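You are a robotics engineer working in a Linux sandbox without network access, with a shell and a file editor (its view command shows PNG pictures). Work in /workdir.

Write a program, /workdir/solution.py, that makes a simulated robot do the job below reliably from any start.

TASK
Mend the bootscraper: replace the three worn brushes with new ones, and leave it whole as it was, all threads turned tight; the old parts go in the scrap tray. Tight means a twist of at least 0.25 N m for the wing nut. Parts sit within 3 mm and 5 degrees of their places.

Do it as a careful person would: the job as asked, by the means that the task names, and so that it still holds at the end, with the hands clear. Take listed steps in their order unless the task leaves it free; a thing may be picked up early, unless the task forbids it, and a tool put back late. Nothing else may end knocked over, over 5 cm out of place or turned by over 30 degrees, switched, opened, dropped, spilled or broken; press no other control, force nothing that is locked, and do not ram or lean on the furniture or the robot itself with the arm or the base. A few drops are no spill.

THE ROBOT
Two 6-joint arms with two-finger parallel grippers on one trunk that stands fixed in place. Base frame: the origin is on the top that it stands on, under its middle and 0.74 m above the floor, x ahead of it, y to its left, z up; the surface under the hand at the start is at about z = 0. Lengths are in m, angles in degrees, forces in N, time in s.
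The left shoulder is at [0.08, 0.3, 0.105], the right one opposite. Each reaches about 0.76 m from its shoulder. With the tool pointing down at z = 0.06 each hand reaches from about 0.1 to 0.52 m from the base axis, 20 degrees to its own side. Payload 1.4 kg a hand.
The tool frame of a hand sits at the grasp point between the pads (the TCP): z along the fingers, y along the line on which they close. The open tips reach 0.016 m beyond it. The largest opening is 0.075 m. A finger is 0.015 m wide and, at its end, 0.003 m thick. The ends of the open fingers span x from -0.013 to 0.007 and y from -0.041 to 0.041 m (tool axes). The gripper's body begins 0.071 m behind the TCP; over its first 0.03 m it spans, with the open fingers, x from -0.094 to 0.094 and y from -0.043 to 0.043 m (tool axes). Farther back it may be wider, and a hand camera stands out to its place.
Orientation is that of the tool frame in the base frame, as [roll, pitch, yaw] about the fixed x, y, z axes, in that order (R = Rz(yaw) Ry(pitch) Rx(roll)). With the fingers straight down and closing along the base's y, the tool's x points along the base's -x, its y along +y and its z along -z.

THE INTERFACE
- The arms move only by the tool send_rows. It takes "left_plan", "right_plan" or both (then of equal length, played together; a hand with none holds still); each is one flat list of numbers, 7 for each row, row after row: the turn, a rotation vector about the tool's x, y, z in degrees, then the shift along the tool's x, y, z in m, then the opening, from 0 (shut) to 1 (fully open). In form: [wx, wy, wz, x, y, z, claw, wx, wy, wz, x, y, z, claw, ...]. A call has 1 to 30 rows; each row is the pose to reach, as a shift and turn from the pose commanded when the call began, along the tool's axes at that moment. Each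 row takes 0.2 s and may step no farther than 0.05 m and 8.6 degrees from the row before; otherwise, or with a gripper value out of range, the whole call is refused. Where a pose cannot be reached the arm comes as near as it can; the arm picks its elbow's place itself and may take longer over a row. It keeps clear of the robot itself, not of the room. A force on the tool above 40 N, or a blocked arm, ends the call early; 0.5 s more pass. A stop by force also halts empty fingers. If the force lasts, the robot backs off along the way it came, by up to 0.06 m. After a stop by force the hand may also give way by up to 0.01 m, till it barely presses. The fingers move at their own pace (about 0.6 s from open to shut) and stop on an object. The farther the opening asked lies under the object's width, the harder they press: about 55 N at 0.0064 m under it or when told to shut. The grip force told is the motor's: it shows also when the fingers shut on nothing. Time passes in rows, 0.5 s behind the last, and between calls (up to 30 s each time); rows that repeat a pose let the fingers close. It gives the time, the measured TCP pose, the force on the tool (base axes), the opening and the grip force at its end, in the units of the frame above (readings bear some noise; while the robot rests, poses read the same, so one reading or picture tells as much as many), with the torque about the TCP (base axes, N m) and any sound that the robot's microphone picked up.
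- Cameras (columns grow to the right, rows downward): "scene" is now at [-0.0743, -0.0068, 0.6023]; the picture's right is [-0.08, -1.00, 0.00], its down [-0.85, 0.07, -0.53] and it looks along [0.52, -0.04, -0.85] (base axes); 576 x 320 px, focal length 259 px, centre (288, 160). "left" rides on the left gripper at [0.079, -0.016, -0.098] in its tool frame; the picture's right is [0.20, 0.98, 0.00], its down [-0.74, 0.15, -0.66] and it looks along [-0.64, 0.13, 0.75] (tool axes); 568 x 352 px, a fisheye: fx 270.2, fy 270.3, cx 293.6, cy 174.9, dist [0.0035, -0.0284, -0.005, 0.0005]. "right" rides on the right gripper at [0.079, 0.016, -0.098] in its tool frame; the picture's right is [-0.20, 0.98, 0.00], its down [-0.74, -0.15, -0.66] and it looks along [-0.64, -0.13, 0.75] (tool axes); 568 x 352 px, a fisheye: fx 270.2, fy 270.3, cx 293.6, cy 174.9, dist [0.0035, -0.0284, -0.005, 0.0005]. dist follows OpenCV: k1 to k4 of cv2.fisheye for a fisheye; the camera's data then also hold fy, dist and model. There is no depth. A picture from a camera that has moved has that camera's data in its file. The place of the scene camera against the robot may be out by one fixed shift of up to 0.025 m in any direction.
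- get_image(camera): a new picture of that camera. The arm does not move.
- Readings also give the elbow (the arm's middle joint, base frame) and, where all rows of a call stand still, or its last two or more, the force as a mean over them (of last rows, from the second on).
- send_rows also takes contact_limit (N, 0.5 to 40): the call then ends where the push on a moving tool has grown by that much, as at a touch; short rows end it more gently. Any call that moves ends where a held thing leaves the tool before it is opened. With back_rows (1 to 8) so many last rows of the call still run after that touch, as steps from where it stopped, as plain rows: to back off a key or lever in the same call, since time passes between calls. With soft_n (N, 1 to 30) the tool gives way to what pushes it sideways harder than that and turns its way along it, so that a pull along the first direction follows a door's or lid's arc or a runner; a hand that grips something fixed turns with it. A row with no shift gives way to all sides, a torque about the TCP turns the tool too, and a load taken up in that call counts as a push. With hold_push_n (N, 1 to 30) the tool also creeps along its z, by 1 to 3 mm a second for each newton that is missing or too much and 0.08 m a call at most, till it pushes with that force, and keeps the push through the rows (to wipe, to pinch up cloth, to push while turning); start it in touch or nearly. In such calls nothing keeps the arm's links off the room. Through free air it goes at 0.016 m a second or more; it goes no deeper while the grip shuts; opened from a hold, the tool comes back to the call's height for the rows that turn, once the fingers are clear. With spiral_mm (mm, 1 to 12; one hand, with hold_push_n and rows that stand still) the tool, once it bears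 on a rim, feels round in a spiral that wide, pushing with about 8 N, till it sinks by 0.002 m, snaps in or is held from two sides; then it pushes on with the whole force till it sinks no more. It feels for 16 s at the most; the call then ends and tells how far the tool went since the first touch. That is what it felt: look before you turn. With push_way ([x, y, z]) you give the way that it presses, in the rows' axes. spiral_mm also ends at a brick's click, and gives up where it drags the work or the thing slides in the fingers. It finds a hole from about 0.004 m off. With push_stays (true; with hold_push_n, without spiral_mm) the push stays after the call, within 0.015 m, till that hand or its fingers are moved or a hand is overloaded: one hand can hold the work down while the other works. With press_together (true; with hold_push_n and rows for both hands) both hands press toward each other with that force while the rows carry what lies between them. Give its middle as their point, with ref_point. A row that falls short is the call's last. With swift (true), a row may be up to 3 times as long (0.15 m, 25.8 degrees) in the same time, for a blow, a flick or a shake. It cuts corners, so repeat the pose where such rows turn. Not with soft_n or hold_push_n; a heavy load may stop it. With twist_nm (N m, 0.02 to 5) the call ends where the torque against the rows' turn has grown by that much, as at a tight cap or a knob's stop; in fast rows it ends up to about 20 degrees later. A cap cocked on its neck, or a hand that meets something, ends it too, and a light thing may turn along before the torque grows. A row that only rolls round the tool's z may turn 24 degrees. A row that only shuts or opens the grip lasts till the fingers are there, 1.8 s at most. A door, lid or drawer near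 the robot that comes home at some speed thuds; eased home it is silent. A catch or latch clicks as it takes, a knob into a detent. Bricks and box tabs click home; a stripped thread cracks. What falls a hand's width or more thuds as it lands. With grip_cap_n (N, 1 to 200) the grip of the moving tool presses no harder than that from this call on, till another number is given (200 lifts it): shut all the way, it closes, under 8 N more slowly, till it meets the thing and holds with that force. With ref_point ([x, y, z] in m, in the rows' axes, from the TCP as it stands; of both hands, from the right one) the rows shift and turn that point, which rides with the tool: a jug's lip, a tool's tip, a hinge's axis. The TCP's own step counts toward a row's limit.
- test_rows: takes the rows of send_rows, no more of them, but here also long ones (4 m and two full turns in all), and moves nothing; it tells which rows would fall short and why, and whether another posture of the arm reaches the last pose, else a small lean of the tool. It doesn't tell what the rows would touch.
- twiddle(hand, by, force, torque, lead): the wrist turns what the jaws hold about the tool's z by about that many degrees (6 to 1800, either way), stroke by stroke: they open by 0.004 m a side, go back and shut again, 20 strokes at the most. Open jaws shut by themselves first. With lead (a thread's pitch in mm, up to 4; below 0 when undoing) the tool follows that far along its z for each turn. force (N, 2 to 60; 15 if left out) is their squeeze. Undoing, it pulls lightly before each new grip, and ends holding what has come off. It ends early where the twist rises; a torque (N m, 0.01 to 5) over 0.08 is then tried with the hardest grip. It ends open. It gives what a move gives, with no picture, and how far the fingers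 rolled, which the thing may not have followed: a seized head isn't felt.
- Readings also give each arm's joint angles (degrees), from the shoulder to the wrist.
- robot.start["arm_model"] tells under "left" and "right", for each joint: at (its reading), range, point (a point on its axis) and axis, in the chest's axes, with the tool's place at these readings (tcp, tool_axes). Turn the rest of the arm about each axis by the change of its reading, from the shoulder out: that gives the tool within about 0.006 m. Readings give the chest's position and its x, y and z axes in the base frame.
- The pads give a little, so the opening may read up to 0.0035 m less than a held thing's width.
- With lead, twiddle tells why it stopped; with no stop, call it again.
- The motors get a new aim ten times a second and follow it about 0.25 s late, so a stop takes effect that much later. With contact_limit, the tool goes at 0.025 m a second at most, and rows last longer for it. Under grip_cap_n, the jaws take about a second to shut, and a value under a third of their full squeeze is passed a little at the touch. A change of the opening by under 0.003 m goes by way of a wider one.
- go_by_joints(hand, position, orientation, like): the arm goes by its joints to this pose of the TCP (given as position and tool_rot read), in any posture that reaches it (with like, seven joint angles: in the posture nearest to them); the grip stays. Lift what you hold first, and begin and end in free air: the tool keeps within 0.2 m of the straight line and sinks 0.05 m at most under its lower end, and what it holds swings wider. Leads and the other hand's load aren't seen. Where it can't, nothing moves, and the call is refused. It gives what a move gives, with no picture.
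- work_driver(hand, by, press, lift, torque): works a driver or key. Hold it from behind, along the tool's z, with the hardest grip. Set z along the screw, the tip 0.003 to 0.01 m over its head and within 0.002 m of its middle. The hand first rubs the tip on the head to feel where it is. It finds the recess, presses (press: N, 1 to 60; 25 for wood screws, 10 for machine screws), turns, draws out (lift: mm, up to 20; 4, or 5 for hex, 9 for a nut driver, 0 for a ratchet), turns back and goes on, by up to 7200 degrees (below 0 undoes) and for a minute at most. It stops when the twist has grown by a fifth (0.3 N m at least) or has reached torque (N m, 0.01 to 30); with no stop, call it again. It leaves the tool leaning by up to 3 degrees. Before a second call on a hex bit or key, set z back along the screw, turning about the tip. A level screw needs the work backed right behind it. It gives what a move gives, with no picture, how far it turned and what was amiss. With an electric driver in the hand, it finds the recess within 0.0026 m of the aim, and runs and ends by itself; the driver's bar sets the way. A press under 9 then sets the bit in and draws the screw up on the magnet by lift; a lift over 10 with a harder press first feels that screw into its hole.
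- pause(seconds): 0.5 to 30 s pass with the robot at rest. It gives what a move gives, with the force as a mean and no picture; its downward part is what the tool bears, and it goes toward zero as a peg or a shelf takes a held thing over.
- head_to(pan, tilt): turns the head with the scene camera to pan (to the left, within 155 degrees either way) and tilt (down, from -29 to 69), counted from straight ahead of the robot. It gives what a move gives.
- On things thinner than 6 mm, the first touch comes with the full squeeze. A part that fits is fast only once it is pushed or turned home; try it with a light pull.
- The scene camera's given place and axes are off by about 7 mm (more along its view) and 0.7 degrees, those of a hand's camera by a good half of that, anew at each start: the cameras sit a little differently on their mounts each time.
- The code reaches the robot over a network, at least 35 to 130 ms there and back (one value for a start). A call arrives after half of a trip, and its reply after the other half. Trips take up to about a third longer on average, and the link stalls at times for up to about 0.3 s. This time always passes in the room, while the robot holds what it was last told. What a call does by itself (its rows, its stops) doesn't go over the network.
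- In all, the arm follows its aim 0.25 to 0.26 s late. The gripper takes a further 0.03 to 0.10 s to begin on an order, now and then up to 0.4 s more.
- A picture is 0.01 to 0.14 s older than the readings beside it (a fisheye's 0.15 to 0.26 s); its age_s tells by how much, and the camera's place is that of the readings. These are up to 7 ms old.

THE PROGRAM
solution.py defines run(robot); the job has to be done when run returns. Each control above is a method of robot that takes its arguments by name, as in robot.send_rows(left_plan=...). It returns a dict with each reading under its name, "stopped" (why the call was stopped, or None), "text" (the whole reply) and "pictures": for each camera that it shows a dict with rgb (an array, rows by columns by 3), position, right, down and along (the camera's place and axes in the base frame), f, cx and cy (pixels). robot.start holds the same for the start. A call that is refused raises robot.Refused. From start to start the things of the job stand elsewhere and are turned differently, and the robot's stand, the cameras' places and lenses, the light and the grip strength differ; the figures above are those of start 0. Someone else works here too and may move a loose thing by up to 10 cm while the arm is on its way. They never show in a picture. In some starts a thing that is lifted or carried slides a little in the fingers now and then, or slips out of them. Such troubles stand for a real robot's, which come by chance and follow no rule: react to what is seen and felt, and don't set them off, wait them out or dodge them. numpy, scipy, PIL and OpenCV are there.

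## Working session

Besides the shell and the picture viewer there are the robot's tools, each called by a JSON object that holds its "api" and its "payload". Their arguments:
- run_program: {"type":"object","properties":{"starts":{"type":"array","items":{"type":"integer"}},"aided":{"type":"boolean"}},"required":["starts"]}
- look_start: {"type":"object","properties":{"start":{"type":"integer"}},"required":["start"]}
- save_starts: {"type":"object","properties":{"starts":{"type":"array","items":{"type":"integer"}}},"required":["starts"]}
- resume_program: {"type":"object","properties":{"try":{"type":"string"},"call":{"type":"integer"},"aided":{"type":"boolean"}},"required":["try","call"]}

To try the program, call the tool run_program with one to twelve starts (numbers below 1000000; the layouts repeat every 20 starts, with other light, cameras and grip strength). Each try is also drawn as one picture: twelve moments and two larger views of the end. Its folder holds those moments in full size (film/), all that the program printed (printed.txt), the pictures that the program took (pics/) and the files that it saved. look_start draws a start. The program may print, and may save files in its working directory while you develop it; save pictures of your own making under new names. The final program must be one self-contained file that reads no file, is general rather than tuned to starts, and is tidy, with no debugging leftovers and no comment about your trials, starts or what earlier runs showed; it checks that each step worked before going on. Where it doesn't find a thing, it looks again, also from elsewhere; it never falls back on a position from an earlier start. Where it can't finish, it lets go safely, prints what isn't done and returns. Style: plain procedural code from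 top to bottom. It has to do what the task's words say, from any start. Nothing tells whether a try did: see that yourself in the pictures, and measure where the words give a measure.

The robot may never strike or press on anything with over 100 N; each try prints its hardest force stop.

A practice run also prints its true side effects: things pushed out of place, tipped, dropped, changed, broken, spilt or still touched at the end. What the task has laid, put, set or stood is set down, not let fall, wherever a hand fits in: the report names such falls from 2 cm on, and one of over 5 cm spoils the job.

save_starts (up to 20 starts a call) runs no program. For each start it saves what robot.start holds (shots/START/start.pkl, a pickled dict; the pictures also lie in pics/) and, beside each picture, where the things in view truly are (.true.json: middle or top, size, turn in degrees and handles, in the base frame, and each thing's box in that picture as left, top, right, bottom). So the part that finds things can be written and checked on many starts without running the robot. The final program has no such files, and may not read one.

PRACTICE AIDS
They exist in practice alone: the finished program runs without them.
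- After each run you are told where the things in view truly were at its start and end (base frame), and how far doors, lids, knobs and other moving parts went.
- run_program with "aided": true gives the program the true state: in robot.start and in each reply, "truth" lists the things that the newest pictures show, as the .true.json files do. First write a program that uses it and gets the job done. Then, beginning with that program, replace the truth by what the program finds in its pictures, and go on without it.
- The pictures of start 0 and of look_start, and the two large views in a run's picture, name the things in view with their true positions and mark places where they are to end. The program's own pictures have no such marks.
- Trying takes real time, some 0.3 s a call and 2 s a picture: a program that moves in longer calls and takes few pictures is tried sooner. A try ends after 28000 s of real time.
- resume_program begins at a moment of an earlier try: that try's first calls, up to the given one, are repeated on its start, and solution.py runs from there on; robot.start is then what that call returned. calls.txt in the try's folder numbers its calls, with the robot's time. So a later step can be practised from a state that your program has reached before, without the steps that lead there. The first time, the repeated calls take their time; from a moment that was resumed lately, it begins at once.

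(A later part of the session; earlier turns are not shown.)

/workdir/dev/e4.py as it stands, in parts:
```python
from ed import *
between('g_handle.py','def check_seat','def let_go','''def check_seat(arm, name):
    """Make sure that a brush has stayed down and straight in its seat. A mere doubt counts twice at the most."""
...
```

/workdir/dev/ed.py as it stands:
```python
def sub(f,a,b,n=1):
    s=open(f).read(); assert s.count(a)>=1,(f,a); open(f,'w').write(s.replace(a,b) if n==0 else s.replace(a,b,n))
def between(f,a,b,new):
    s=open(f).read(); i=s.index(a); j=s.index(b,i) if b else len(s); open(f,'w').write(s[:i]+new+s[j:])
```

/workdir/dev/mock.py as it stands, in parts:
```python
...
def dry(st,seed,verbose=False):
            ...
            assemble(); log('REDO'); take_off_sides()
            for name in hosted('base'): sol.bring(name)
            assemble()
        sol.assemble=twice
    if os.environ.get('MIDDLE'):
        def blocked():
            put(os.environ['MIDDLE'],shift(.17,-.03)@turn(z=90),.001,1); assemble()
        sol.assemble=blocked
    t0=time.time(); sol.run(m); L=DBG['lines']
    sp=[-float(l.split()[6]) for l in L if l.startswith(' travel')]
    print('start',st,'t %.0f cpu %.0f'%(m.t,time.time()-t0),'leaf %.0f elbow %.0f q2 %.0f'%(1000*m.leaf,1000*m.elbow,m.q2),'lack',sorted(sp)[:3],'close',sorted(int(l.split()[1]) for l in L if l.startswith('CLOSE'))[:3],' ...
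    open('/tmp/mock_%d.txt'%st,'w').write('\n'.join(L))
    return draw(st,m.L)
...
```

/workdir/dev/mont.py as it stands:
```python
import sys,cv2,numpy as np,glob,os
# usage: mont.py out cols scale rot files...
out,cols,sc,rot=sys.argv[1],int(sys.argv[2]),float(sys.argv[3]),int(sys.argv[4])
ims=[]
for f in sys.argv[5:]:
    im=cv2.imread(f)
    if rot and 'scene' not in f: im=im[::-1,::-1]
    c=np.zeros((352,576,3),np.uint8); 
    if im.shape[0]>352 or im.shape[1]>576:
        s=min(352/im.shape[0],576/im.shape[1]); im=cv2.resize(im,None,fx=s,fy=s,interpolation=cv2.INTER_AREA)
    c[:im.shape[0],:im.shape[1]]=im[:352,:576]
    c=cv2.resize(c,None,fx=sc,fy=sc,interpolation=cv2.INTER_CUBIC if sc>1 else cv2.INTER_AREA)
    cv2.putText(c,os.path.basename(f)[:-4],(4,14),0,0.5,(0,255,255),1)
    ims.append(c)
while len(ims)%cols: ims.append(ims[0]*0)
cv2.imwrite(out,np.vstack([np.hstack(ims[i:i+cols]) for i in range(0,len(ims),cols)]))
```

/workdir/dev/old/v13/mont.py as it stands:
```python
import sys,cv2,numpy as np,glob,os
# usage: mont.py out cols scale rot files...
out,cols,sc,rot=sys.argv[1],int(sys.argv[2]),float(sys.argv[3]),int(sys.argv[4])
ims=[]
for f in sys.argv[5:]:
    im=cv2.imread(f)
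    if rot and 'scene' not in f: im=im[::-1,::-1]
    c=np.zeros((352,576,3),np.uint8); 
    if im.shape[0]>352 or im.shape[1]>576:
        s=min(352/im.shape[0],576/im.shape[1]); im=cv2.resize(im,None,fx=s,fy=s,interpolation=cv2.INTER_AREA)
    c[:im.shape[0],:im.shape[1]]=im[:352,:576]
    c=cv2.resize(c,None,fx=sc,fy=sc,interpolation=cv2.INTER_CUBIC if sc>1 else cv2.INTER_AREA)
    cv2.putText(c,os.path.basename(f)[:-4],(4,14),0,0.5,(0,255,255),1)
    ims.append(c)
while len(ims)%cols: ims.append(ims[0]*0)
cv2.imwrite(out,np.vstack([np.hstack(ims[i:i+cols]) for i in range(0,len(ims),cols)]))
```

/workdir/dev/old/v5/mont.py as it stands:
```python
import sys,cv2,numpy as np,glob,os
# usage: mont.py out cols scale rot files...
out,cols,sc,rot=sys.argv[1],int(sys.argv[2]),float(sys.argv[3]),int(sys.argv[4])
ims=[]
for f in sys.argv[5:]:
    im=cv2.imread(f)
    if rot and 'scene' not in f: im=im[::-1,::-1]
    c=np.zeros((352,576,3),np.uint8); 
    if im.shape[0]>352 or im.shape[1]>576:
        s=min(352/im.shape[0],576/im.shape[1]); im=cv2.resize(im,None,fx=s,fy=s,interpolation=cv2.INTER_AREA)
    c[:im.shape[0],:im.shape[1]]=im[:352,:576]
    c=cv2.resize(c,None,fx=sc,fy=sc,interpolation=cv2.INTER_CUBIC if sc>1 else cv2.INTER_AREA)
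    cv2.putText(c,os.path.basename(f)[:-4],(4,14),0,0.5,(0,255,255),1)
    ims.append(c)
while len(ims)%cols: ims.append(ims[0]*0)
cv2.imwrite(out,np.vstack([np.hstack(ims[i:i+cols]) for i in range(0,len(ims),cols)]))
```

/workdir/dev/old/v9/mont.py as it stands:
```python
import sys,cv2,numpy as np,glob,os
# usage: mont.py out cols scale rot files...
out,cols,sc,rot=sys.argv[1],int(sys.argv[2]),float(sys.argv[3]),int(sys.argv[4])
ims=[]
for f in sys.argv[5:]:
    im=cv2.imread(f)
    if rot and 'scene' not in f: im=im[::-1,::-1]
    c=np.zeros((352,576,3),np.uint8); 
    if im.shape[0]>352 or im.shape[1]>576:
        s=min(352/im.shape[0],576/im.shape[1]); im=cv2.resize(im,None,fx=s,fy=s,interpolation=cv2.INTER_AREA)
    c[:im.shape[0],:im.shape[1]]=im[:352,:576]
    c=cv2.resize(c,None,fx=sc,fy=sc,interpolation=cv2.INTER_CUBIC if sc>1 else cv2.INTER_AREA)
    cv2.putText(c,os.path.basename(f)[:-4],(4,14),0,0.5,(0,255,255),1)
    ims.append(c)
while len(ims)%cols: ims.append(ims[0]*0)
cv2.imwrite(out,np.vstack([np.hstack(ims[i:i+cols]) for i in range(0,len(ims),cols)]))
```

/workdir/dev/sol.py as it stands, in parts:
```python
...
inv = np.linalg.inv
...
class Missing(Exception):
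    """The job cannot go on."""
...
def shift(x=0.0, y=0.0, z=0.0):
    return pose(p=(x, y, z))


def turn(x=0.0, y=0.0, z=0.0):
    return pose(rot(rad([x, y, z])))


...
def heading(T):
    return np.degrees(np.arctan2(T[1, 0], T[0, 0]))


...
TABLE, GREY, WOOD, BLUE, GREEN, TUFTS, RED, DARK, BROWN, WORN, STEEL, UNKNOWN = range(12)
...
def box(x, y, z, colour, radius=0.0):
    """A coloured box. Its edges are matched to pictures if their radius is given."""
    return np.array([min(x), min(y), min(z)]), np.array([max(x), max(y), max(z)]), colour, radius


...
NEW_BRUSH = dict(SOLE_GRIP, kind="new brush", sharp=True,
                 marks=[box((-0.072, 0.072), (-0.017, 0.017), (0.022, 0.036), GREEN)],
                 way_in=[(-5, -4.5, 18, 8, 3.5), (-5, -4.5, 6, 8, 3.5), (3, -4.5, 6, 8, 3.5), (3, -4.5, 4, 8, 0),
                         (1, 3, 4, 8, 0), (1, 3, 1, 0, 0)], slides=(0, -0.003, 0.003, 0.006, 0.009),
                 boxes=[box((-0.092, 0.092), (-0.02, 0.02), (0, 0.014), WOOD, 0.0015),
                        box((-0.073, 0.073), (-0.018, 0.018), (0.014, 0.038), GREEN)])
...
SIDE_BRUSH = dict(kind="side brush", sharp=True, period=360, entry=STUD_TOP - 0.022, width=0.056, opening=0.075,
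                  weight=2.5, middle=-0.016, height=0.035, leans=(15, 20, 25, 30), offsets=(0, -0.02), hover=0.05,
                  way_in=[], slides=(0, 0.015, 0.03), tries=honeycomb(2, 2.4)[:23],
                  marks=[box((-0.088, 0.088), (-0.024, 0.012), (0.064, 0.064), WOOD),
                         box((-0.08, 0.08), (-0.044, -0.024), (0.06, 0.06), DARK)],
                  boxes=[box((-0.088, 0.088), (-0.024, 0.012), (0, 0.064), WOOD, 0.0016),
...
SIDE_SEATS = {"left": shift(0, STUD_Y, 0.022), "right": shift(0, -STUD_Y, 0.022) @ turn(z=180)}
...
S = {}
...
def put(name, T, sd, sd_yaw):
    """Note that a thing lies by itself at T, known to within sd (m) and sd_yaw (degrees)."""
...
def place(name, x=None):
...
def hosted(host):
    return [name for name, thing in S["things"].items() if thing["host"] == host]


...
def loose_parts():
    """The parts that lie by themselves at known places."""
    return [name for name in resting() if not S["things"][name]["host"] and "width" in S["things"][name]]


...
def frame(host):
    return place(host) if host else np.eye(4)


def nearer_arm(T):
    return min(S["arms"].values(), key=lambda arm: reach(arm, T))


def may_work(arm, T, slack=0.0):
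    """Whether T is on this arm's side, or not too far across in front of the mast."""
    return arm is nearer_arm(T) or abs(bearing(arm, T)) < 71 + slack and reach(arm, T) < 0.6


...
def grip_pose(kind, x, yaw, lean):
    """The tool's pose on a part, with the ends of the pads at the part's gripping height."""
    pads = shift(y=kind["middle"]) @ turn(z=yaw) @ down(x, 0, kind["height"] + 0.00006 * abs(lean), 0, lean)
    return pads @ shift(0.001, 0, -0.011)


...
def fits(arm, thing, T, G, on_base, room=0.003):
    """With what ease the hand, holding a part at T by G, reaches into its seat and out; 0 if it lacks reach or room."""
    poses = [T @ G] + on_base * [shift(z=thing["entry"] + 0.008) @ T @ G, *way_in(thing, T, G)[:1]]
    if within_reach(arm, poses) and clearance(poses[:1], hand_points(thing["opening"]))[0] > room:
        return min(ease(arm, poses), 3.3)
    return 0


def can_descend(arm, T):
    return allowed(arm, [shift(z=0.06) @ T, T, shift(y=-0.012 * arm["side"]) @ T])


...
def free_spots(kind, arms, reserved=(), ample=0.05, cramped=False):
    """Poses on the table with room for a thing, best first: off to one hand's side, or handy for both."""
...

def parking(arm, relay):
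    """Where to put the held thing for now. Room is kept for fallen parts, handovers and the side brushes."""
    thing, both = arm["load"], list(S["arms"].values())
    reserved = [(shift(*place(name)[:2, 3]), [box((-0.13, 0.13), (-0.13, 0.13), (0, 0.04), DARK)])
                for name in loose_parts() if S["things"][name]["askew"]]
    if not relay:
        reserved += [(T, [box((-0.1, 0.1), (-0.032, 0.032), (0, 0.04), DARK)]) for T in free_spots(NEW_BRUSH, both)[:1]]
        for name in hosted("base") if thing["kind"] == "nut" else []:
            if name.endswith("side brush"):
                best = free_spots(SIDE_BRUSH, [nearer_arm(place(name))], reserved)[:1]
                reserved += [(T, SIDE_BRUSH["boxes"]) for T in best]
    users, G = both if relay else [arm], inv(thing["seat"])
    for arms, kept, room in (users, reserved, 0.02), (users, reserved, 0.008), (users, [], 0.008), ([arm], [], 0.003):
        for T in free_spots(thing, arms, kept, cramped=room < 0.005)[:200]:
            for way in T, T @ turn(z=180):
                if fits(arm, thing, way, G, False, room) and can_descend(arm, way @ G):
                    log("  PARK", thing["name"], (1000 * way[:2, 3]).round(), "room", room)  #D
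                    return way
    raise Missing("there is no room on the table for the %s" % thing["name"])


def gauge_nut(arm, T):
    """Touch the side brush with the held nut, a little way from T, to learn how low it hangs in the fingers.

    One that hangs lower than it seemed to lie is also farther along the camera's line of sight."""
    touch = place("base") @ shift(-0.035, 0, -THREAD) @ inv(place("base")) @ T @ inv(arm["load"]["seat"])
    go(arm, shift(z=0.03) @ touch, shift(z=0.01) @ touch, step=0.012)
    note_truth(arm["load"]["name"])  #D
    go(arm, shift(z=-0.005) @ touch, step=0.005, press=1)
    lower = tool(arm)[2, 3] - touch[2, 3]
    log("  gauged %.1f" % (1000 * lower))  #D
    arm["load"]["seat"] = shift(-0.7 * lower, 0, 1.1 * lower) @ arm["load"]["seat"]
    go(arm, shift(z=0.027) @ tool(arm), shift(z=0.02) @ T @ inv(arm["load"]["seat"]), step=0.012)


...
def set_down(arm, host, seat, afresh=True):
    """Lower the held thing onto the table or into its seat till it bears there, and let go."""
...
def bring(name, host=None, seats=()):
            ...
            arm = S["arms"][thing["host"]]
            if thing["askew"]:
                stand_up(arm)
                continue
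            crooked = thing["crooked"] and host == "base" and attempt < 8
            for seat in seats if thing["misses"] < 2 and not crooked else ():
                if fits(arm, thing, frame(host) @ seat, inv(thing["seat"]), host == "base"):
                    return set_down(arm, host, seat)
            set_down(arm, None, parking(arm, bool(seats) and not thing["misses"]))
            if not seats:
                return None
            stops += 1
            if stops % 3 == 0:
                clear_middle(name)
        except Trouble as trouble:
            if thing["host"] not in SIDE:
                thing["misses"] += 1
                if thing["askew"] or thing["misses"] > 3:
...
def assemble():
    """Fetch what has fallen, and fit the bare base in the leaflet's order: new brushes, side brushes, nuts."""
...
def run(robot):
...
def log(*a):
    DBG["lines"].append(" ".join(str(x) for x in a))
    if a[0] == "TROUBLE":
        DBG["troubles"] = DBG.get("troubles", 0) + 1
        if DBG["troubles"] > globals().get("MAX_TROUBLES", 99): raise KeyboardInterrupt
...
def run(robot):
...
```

View /workdir/runs/030_start236/film.png

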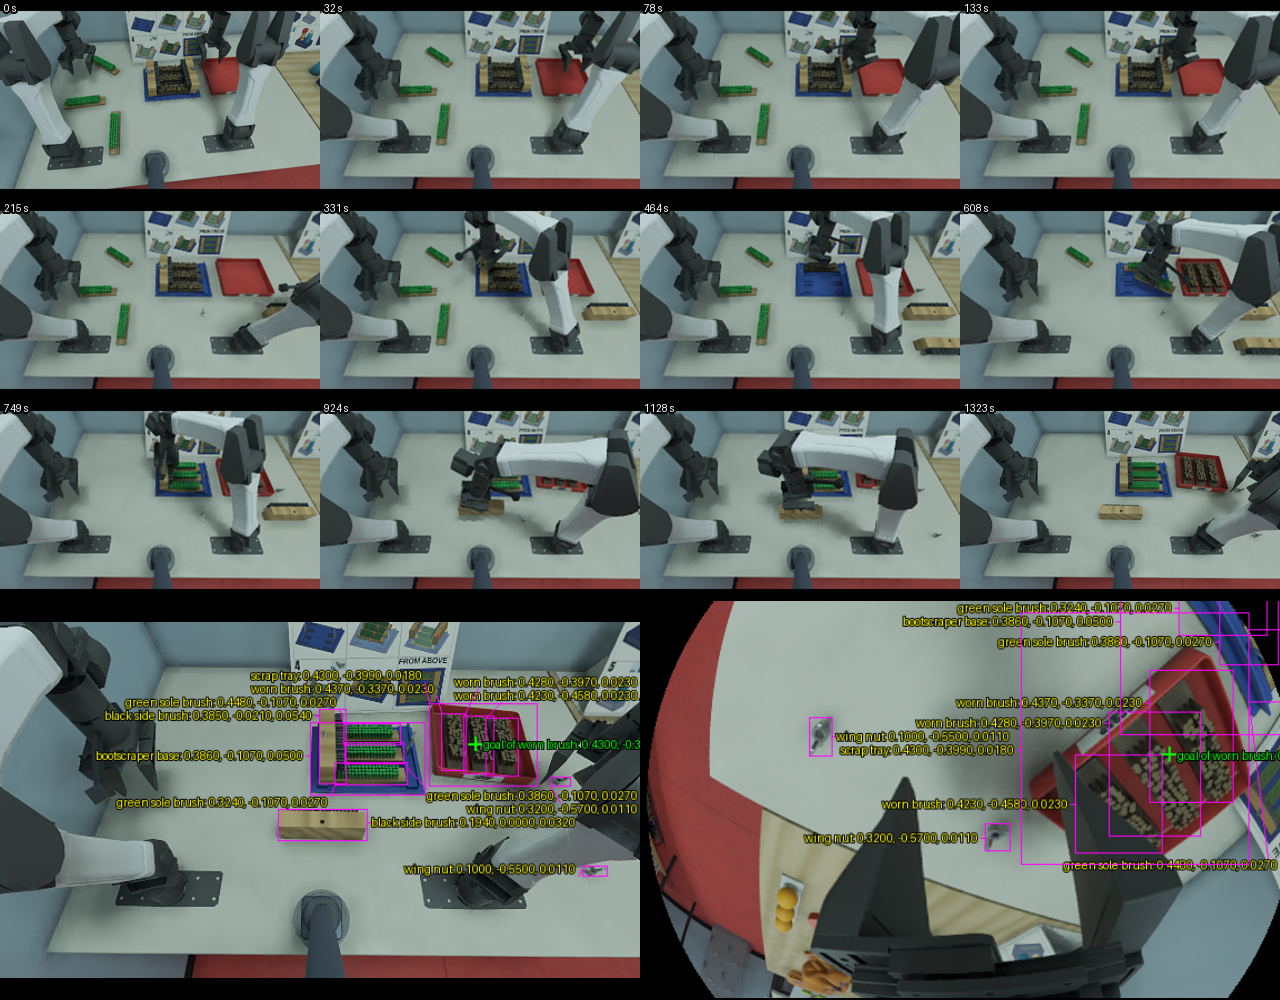

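```bash
cd /workdir/dev; python3 - <<'E'
from ed import *
sub('mock.py',"    t0=time.time(); sol.run(m)","""    if os.environ.get('TURNED'):
        def turned():
            def br(name,host=None,seats=(),_b=bring):
                if name.endswith('side brush') and host:
                    side=name.split()[0]; arm=nearer_arm(place('base')@SIDE_SEATS[side]); th=S['things'][name]; put(name,shift(2,2),.001,1)
                    if os.environ['TURNED']=='mid': P=shift(.178,0)@turn(z=90)
                    else:
                        c=free_spots(th,[arm]); P=c[rng.integers(len(c))]@turn(z=180*rng.integers(2))
                    if os.environ['TURNED']=='mid' and side=='left': P=free_spots(th,[arm])[0]
                    put(name,P,.001,1); log('  PARK',name,(1000*P[:2,3]).round(),'room 0.02')
                return _b(name,host,seats)
            sol.bring=br; assemble(); sol.bring=bring
        sol.assemble=turned; sol.put_on_nut=lambda s:None
    t0=time.time(); sol.run(m)""")
E
mkdir -p /tmp/oldm; cp sol.py mock.py replay.py /tmp/oldm/; (cd /tmp/oldm; TURNED=mid OMP_NUM_THREADS=1 python3 mock.py 2 16 > /tmp/old_mid.txt 2>&1 &)
python3 - <<'E'
from ed import *
between('g_handle.py','def parking(arm, relay):','def gauge_nut','''def onward_grips(thing, host, seats):
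    """The hands and plain grips with which a part can be put into one of these seats."""
    grips = [grip_pose(thing, 0, yaw, lean) for lean in thing["leans"][:3] for yaw in (0, 180)]
    return [(arm, G) for arm in S["arms"].values() for G in grips
            if any(fits(arm, thing, frame(host) @ seat, G, host == "base") for seat in seats)]


def parking(arm, relay, onward):
    """Where to put the held thing for now; if possible so that it can be taken on by one of these hands and grips.

    Room is kept for fallen parts, handovers and the side brushes."""
    thing, both = arm["load"], list(S["arms"].values())
    reserved = [(shift(*place(name)[:2, 3]), [box((-0.13, 0.13), (-0.13, 0.13), (0, 0.04), DARK)])
                for name in loose_parts() if S["things"][name]["askew"]]
    if not relay:
        reserved += [(T, [box((-0.1, 0.1), (-0.032, 0.032), (0, 0.04), DARK)]) for T in free_spots(NEW_BRUSH, both)[:1]]
        for name in hosted("base") if thing["kind"] == "nut" else []:
            if name.endswith("side brush"):
                best = free_spots(SIDE_BRUSH, [nearer_arm(place(name))], reserved)[:1]
                reserved += [(T, SIDE_BRUSH["boxes"]) for T in best]
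    users, G = both if relay else [arm], inv(thing["seat"])
    for arms, kept, room in (users, reserved, 0.02), (users, reserved, 0.008), (users, [], 0.008), ([arm], [], 0.003):
        for T in free_spots(thing, arms, kept, cramped=room < 0.005)[:200]:
            for way in T, T @ turn(z=180):
                handy = (may_work(taker, way) and fits(taker, thing, way, hold, False) for taker, hold in onward)
                if fits(arm, thing, way, G, False, room) and (not onward or any(handy)) and can_descend(arm, way @ G):
                    log("  PARK", thing["name"], (1000 * way[:2, 3]).round(), round(heading(way)), "room", room)  #D
                    return way
    if onward:
        return parking(arm, relay, [])
    raise Missing("there is no room on the table for the %s" % thing["name"])


''')
sub('g_handle.py','''            set_down(arm, None, parking(arm, bool(seats) and not thing["misses"]))
''','''            set_down(arm, None, parking(arm, bool(seats) and not thing["misses"], onward_grips(thing, host, seats)))
''')
E
cat a_geom.py b_vision.py c_parts.py c_arm.py d_track.py e_move.py f_find.py f_search.py g_handle.py h_job.py x5.py z_debug.py > sol.py; (TURNED=mid OMP_NUM_THREADS=1 python3 mock.py 2 16 > /tmp/new_mid.txt 2>&1 &)
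cd ../runs/030_start236; awk '$2>735 && $2<930' calls.txt | grep get_image | awk '{printf "%s(%d) ",$1,$2}'; echo; ls pics | grep png | awk -F_ '$1>500 && $1<720' | tr '\n' ' '; echo; cd ../030_start239; grep -n "stopped" calls.txt | cut -c1-200 | head -20;  awk '$2>640 && $2<1250' calls.txt | grep get_image | awk '{printf "%s(%d) ",$1,$2}'; echo;  ls pics | grep png | sort -n| awk -F_ '$1>470 && $1<900' | tr '\n' ' '
```

```text
475(741) 478(744) 488(755) 493(761) 496(765) 509(783) 513(787) 517(791) 521(799) 525(803) 529(807) 540(827) 544(831) 548(835) 565(871) 569(875) 573(879) 577(888) 581(892) 585(896) 590(904) 598(909) 601(913) 608(924) 
502_left.png 510_left.png 516_right.png 519_right.png 526_right.png 529_right.png 540_right.png 545_right.png 548_right.png 561_right.png 565_right.png 570_right.png 574_right.png 578_right.png 582_right.png 593_right.png 597_right.png 602_right.png 619_right.png 624_right.png 628_right.png 632_right.png 636_right.png 640_right.png 645_right.png 653_right.png 656_right.png 664_right.png 670_right.png 675_right.png 678_right.png 685_right.png 691_right.png 696_right.png 699_right.png 706_right.png 713_right.png 717_right.png 
420(640) 423(644) 430(654) 433(658) 452(679) 458(686) 462(690) 469(699) 473(702) 477(706) 481(714) 485(718) 489(722) 506(753) 510(757) 514(760) 531(794) 535(798) 539(801) 550(819) 554(822) 558(826) 569(843) 573(847) 577(851) 588(868) 592(872) 596(876) 607(892) 611(896) 615(899) 626(916) 630(920) 634(924) 651(955) 655(958) 659(962) 676(990) 680(994) 684(997) 700(1029) 704(1033) 708(1037) 723(1060) 727(1064) 731(1067) 736(1074) 739(1078) 749(1087) 752(1091) 760(1103) 763(1107) 815(1161) 820(1167) 824(1171) 832(1180) 835(1182) 849(1200) 852(1203) 859(1213) 874(1241) 
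472_left.png 479_left.png 483_left.png 502_left.png 508_right.png 512_right.png 520_right.png 524_right.png 528_right.png 532_right.png 536_right.png 540_right.png 558_right.png 562_right.png 566_right.png 584_right.png 588_right.png 592_right.png 604_right.png 608_right.png 612_right.png 623_right.png 627_right.png 631_right.png 643_right.png 647_right.png 651_right.png 662_right.png 666_right.png 671_right.png 682_right.png 686_right.png 690_right.png 708_right.png 712_right.png 716_right.png 733_right.png 737_right.png 742_right.png 758_right.png 762_right.png 766_right.png 782_right.png 786_right.png 790_right.png 795_right.png 798_right.png 808_right.png 811_right.png 819_right.png 823_right.png 875_right.png 881_right.png 885_right.png 893_right.png 896_right.png 
```

View /workdir/runs/030_start239/film.png

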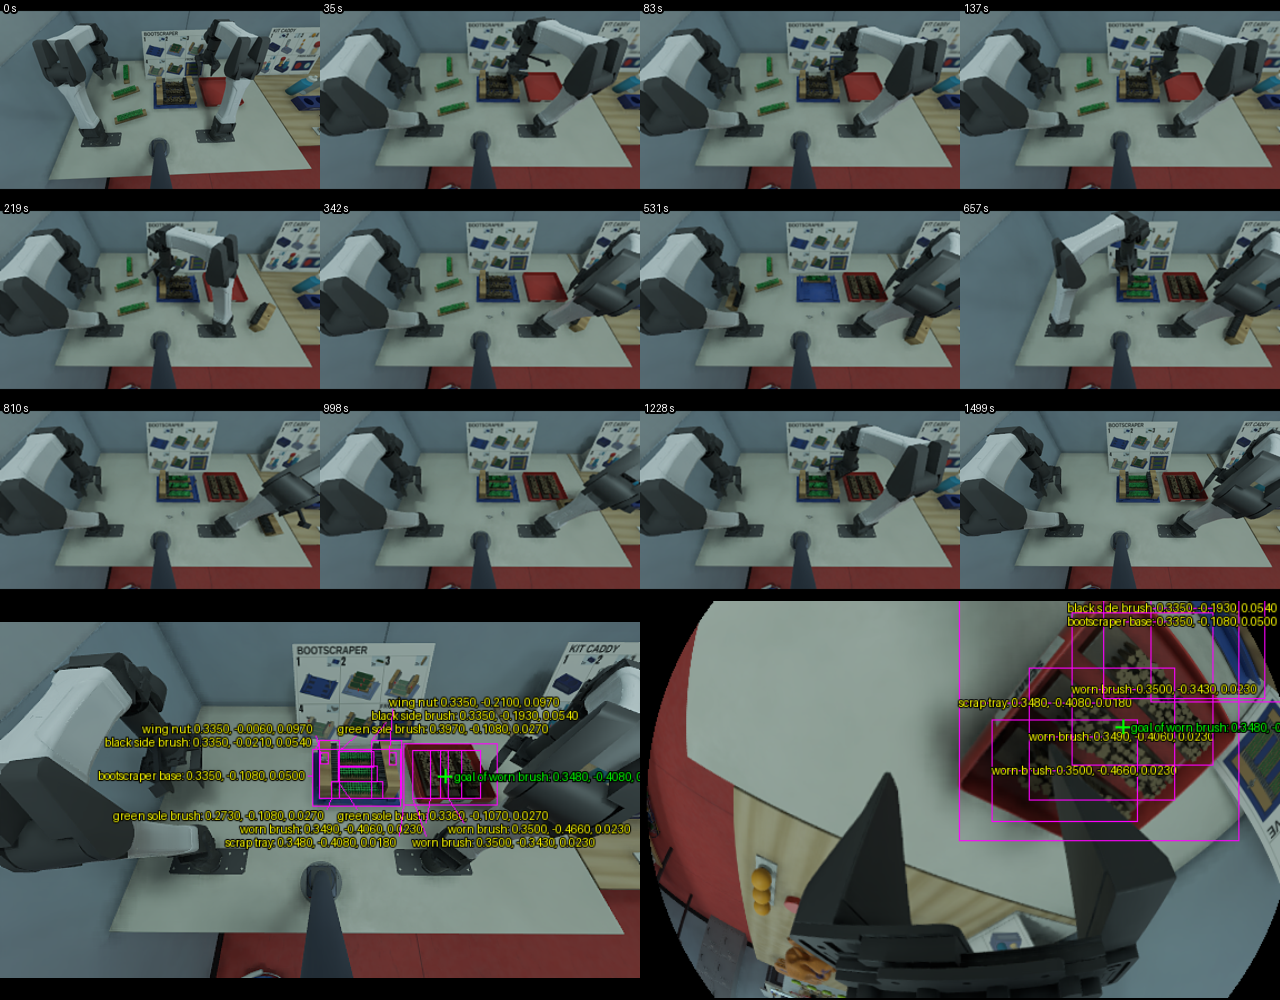

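```bash
cd /workdir/runs/030_start239/pics; python3 /workdir/dev/mont.py /workdir/pics/m239.png 4 0.6 1 508_right.png 512_right.png 524_right.png 536_right.png 562_right.png 588_right.png 608_right.png 627_right.png 647_right.png 666_right.png 686_right.png 712_right.png 737_right.png 762_right.png 786_right.png 798_right.png; cd ../../030_start236/pics; python3 /workdir/dev/mont.py /workdir/pics/m236.png 4 0.6 1 545_right.png 548_right.png 561_right.png 565_right.png 570_right.png 574_right.png 578_right.png 582_right.png 593_right.png 597_right.png 602_right.png 619_right.png 624_right.png 636_right.png 645_right.png 653_right.png; cut -c1-450 /tmp/old_mid.txt /tmp/new_mid.txt; sed -n 488,512p ../../030_start239/calls.txt | cut -c1-100 | tr '\n' ';'
```

```text
488 722.6 s pause;489 722.7 s get_image;490 725.7 s test_rows;491 727.6 s send_rows;492 729.8 s send_rows;493 730.6 s send_rows;494 732.1 s send_rows;495 733.7 s test_rows;496 739.4 s send_rows;497 741.0 s send_rows;498 741.8 s send_rows;499 742.8 s send_rows;500 744.9 s pause;501 746.6 s send_rows;502 748.3 s send_rows;503 748.4 s test_rows;504 752.2 s send_rows;505 753.3 s pause;506 753.4 s get_image;507 753.5 s test_rows;508 755.9 s send_rows;509 757.0 s pause;510 757.1 s get_image;511 757.3 s test_rows;512 759.7 s send_rows;
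```

View /workdir/pics/m239.png

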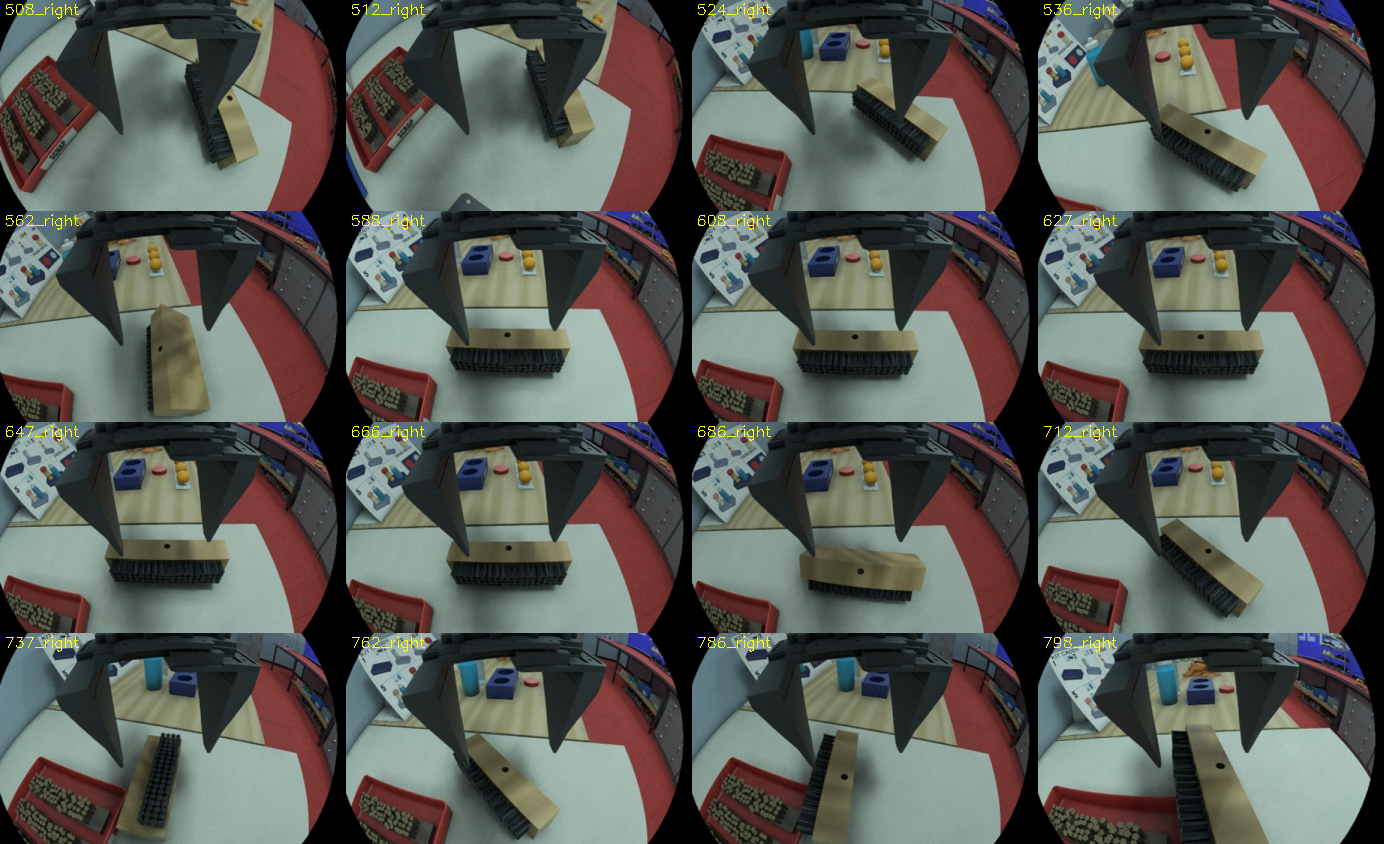

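View /workdir/pics/m236.png

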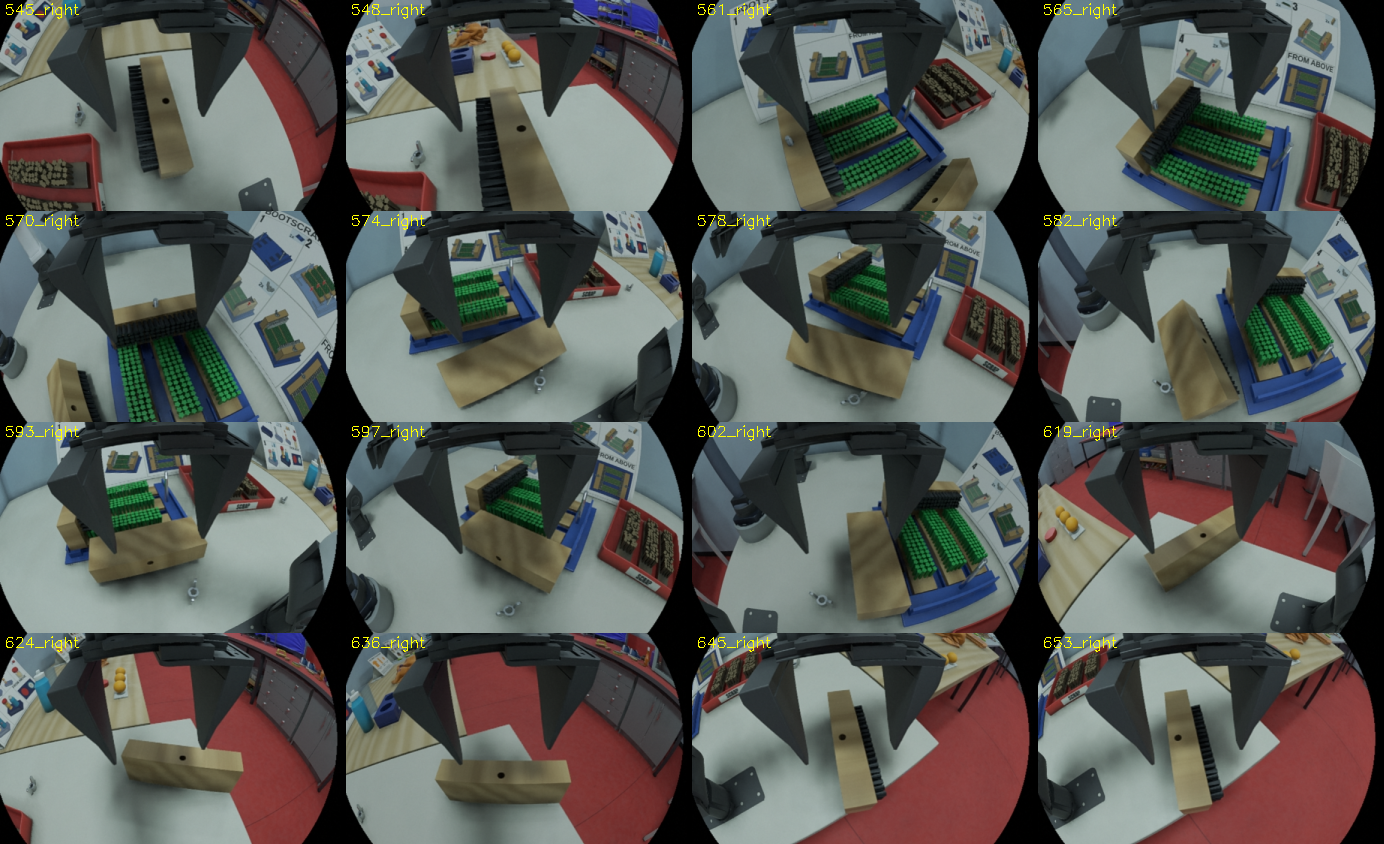

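```bash
cd /workdir/dev; cut -c1-600 /tmp/old_mid.txt /tmp/new_mid.txt; cat t_182.py; cat ../runs/030_start239/pics/536_right.json | tr -d ' \n' | cut -c1-600; echo; ls ../runs/030_start239/pics | grep "right.png" | sort -n | head -40 | tr '\n' ' '; sed -n 118,260p d_track.py
```

```text
Stopped, because the right side brush could not be brought to its place. Not done: the right side brush is not on the base; the left wing nut is not tightened; the right wing nut is not tightened.
start 16 t 573 cpu 55 leaf 26 elbow 54 q2 41 lack [-0.0, -0.0, -0.0] close [] | rs:r15 ls:r20 wb:r10 wb:r10 wb:r10 nb:l10 nb:r10 nb:l10 nb:r10 nb:l20 ls:r15 ls:l20 rs:r15 rs:r15 rs:r15 rw:r10 rs:r15 rs:r15 rs:r15 rs:r15 rs:r15 rs:r15 rs:r15 rs:r15 rs:r15 rs:r15 rs:r15 rs:r15 rs:r15 rw(20,-18) rs(18,-54) lw(32,-58) ls(6,-54) nb(18,0) nb(18,0) ls(6,-54) ls(18,0) rs(17,0) rs(18,0) rs(18,0) rs(18,0) rw(10,-56) rs(18,0) rs(18,0) rs(18,0) rs(18,0) rs(18,0) rs(18,0) rs(18,0) rs(18,0) rs(18,0) rs(18,0) rs(18,0) rs(18,0) rs(18,0) ['NOT DONE the right side brush could not be brought to its place']
Done: the new brushes are in, both wing nuts are tight, and the worn brushes are in the tray.
start 16 t 402 cpu 47 leaf 26 elbow 12 q2 41 lack [-0.0, -0.0, -0.0] close [] | rs:r15 ls:r20 wb:r10 wb:r10 wb:r10 nb:l10 nb:r10 nb:l10 nb:r10 nb:l20 ls:r15 ls:l20 rs:r15 rs:r15 rw(20,-18) rs(18,-54) lw(32,-58) ls(6,-54) nb(18,0) nb(18,0) ls(6,-54) ls(18,0) rs(17,0) rs(10,-56)! []
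from replay import *
import off
def repic(D,run,name,load=None):
    """a picture of a run without log, in the state S of another try of the same start"""
    d=off.raw(run,name); arm=S['arms'][name.split('_')[1]]
    e=[e for e in D['pics'] if e['arm']==arm['name']][3]; p=e['pic']
    def cam(p):
        u,_,vt=np.linalg.svd(np.c_[p['right'],p['down'],p['along']]); return pose(u@vt,p['position'])
    St=pickle.loads(zlib.decompress(e['S'])); a=St['arms'][arm['name']]
    M=inv(a['read'])@cam(p); T=cam(d)@inv(M)
    q,ok=inverse(arm,T,arm['motors']); assert ok
    arm.update(q=q+(a['q']-a['motors']),read=T,motors=q,aim=q,sent=T,gap=.075)
    return masked(arm,classify(d),.075,load)
if __name__=='__main__':
    a=off.raw('026_start182','000_left'); b=off.raw('027_start182','000_left'); print(a['position'],b['position'],np.abs(a['rgb']*1.-b['rgb']).mean())
    D=check('027_start182',10)
    for n in '623_left','657_left','404_left':
        pic=repic(D,'026_start182',n)
    pic=repic(D,'026_start182','953_left'); DBG['lines']=[]; print(see(pic,'base',2),DBG['lines'])
    for n in S['things']: print(n,S['things'][n]['host'],place(n)[:3,3],'%.0f'%heading(place(n)))
{"position":[0.074,-0.4881,0.2429],"right":[0.9877,-0.1563,0.0073],"down":[-0.1062,-0.6356,0.7647],"along":[-0.1149,-0.7561,-0.6443],"f":270.2,"cx":293.6,"cy":174.9,"fy":270.3,"dist":[0.0035,-0.0284,-0.005,0.0005],"model":"fisheye","age_s":0.186}

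000_right.png 015_right.png 023_right.png 028_right.png 032_right.png 040_right.png 060_right.png 079_right.png 098_right.png 118_right.png 128_right.png 131_right.png 137_right.png 142_right.png 148_right.png 153_right.png 157_right.png 164_right.png 182_right.png 199_right.png 215_right.png 233_right.png 269_right.png 273_right.png 280_right.png 293_right.png 296_right.png 304_right.png 317_right.png 320_right.png 328_right.png 364_right.png 368_right.png 375_right.png 378_right.png 385_right.png 415_right.png 418_right.png 425_right.png 428_right.png def assembly(name, key="boxes"):
    """The boxes or marks of a thing and of all that sits on it."""
    parts = [S["things"][part] for part in hosted(name)]
    return S["things"][name][key] + [(*b[:3], b[3] * (part["kind"] == "side brush"))
                                     for part in parts for b in moved(part["seat"], part[key])]


def observe(model, index, match, least, sd=SIGHT_SD):
    """Match model(state), a pose in the camera's frame, to a picture. Returns the share matched.

    The filter is updated if that is at least least."""
    prior, H = model(S["x"]), np.zeros((6, len(S["x"])))
    for i in index:
        x = S["x"].copy()
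        x[i] += 1e-4
        H[:, i] = unnudge(inv(prior) @ model(x)) / 1e-4
    covariance = H @ S["P"] @ H.T + np.diag(sd ** 2)
    T, after, share = match(prior, covariance)
    change, info = unnudge(inv(prior) @ T), inv(covariance)
    surprise = change @ info @ change
    log("   fit %.2f surprise %.1f" % (share, surprise), (1000 * change[:3]).round(1), np.degrees(change[3:]).round(1))  #D
    if surprise > 60:
        return 0.0
    if share >= least:
        gain = S["P"] @ H.T @ info
        S["x"] = S["x"] + gain @ change
        S["P"] = S["P"] - gain @ (covariance - after) @ gain.T
    return share


def confirm(model, index, sd):
    """Note that model(state), a pose, is right as it stands to within sd."""
    observe(model, index, lambda prior, covariance: (prior, inv(inv(covariance) + np.diag(sd ** -2.0)), 1.0), 1)


def finger_points(hull, opening, side):
    corners = (np.array(hull) / 1000 + [0, opening / 2, 0]) * [1, side, 1]
    return np.concatenate([(t * corners[:, None] + (1 - t) * corners).reshape(-1, 3) for t in (0.25, 0.5)])


def scene_photo(pic=None):
    pic = classify(dict(pic or S["robot"].get_image(camera="scene")["pictures"]["scene"]))
    u, _, vt = np.linalg.svd(np.c_[pic["right"], pic["down"], pic["along"]])
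    pic.update(arm=None, index=SCENE, given=pose(u @ vt, pic["position"]))
    pic["camera"] = eye(pic)
    note_photo(pic)  #D
    return pic


def masked(arm, pic, opening, load):
    """A picture from this hand's camera, with the hand itself and this load masked out."""
    hidden = np.zeros(pic["rgb"].shape[:2], np.uint8)
    solids = [finger_points(hull, opening, side) for hull in FINGER_HULLS for side in (-1, 1)]
    for points in solids + [apply(load["seat"], cloud([b])) for b in (load["boxes"] if load else [])]:
        uv = pixels(pic, apply(inv(mount(arm)), points))
        cv2.fillConvexPoly(hidden, cv2.convexHull(np.round(uv).astype(np.int32)), 1)
    hidden[292:, 120:480] = 1
    v, u = np.indices(hidden.shape)
    hidden[np.hypot(u - pic["cx"], v - pic["cy"]) > 272] = 1
    return dict(pic, arm=arm, index=arm["index"], q=arm["q"], camera=tool(arm) @ mount(arm),
                hidden=cv2.dilate(hidden, cv2.getStructuringElement(cv2.MORPH_ELLIPSE, (11, 11))) > 0)


def photo(arm):
    """A picture from this hand's camera, once the arm is at rest. It also tells how the load sits in the fingers."""
    update(S["robot"].pause(seconds=0.5))
    check_load(arm)
    pic = classify(dict(S["robot"].get_image(camera=arm["name"])["pictures"][arm["name"]]))
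    pic = masked(arm, pic, arm["gap"], None)
    note_photo(pic)  #D
    if arm["load"] and arm["load"]["slides"]:
        see_load(pic)
    return masked(arm, pic, arm["gap"], arm["load"])


def see_fingers(pic):
    """Find the camera's place on the hand from the outline of the open fingers."""
    arm, pic = pic["arm"], dict(pic, hidden=np.zeros_like(pic["hidden"]))
    points, directions = [], []
    for side, (pad_edge, back_edge) in zip((arm["side"], -arm["side"]), FINGER_EDGES):
        for edge, counts, outward in (pad_edge, (4, 25), -side), (back_edge, (14, 18), side):
            corners = (np.array(edge) / 1000 + [0, arm["gap"] / 2, 0]) * [1, side, 1]
            for a, b, count in zip(corners, corners[1:], counts):
                points += [a + t * (b - a) for t in np.linspace(0, 1, count + 2)[1:-1]]
                directions += [outward * (b - a)] * count
    points, directions = np.array(points), np.array(directions)

    def shape(T):
        return points, edge_normals(pic, T, points, directions), np.full(len(points), DARK)

    share = observe(lambda x: inv(mount(arm, x)), arm["index"][CAMERA], lambda *prior: fit(pic, *prior, shape), 0.7)
    return share >= 0.7


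def surroundings(pic, name):
    """All that is at rest but this thing and what sits on it, in the camera's frame."""
    back = inv(eye(pic))
    return [(back @ place(other), S["things"][other]["boxes"]) for other in resting()
            if name not in (other, S["things"][other]["host"])]


def features(pic, name):
    """Functions from a thing's pose in the camera's frame to its outline and its tufts, with all else in the way."""
    boxes, others = assembly(name), surroundings(pic, name)
    gaps = S["things"][name]["kind"] == "new brush" and (lambda T: find_gaps(pic, T, [(T, boxes), *others]))
    return lambda T: outline(pic, T, boxes, others), gaps


def sighting(pic, name):
    """A thing's pose in the camera's frame as a function of the state, and the states that it depends on."""
    return lambda x: inv(eye(pic, x)) @ place(name, x), np.r_[pic["index"], S["things"][name]["index"]]


def see(pic, name, least):
    """Find a standing thing in the picture by its outline, near where it is expected. Returns the share matched.

    If it matches clearly better with the arm some mm further off than was thought, that is taken to be so."""
    log("  see", name)  #D
    (model, index), before = sighting(pic, name), (S["x"], S["P"].copy())
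    sd = SIGHT_SD * (12 if name == "tray" else 1)

    def match(*prior):
        return fit(pic, *prior, *features(pic, name))

    share = observe(model, index, match, least, sd)
    if share < 0.85 and pic["arm"]:
        first, (S["x"], S["P"]) = (S["x"], S["P"]), before
        S["P"][index, index] += MISFIT_SD ** 2
        second = observe(model, index, match, least, sd)
        if second < max(share + 0.08, least):
            S["x"], S["P"] = first
        share = second if second >= share + 0.08 else share
    return share


def measure(pic, name, sd, drops=(None,)):
    """A part's pose by this picture alone, tried from these depths under its expected place, and the share matched."""
    prior = inv(eye(pic)) @ place(name)
    results = [fit(pic, prior, np.diag(sd ** 2), *features(pic, name), None if drop is None else prior @ shift(z=-drop))
            for drop in drops]
    T, _, share = max(results, key=lambda result: result[2])
    after = _  #D
    change = unnudge(inv(prior) @ T)  #D
```

{"api": "save_starts", "payload": {"starts": [239]}}

```text
shots/239: start.pkl, pics/000_scene.true.json, pics/000_right.true.json, pics/000_left.true.json
```

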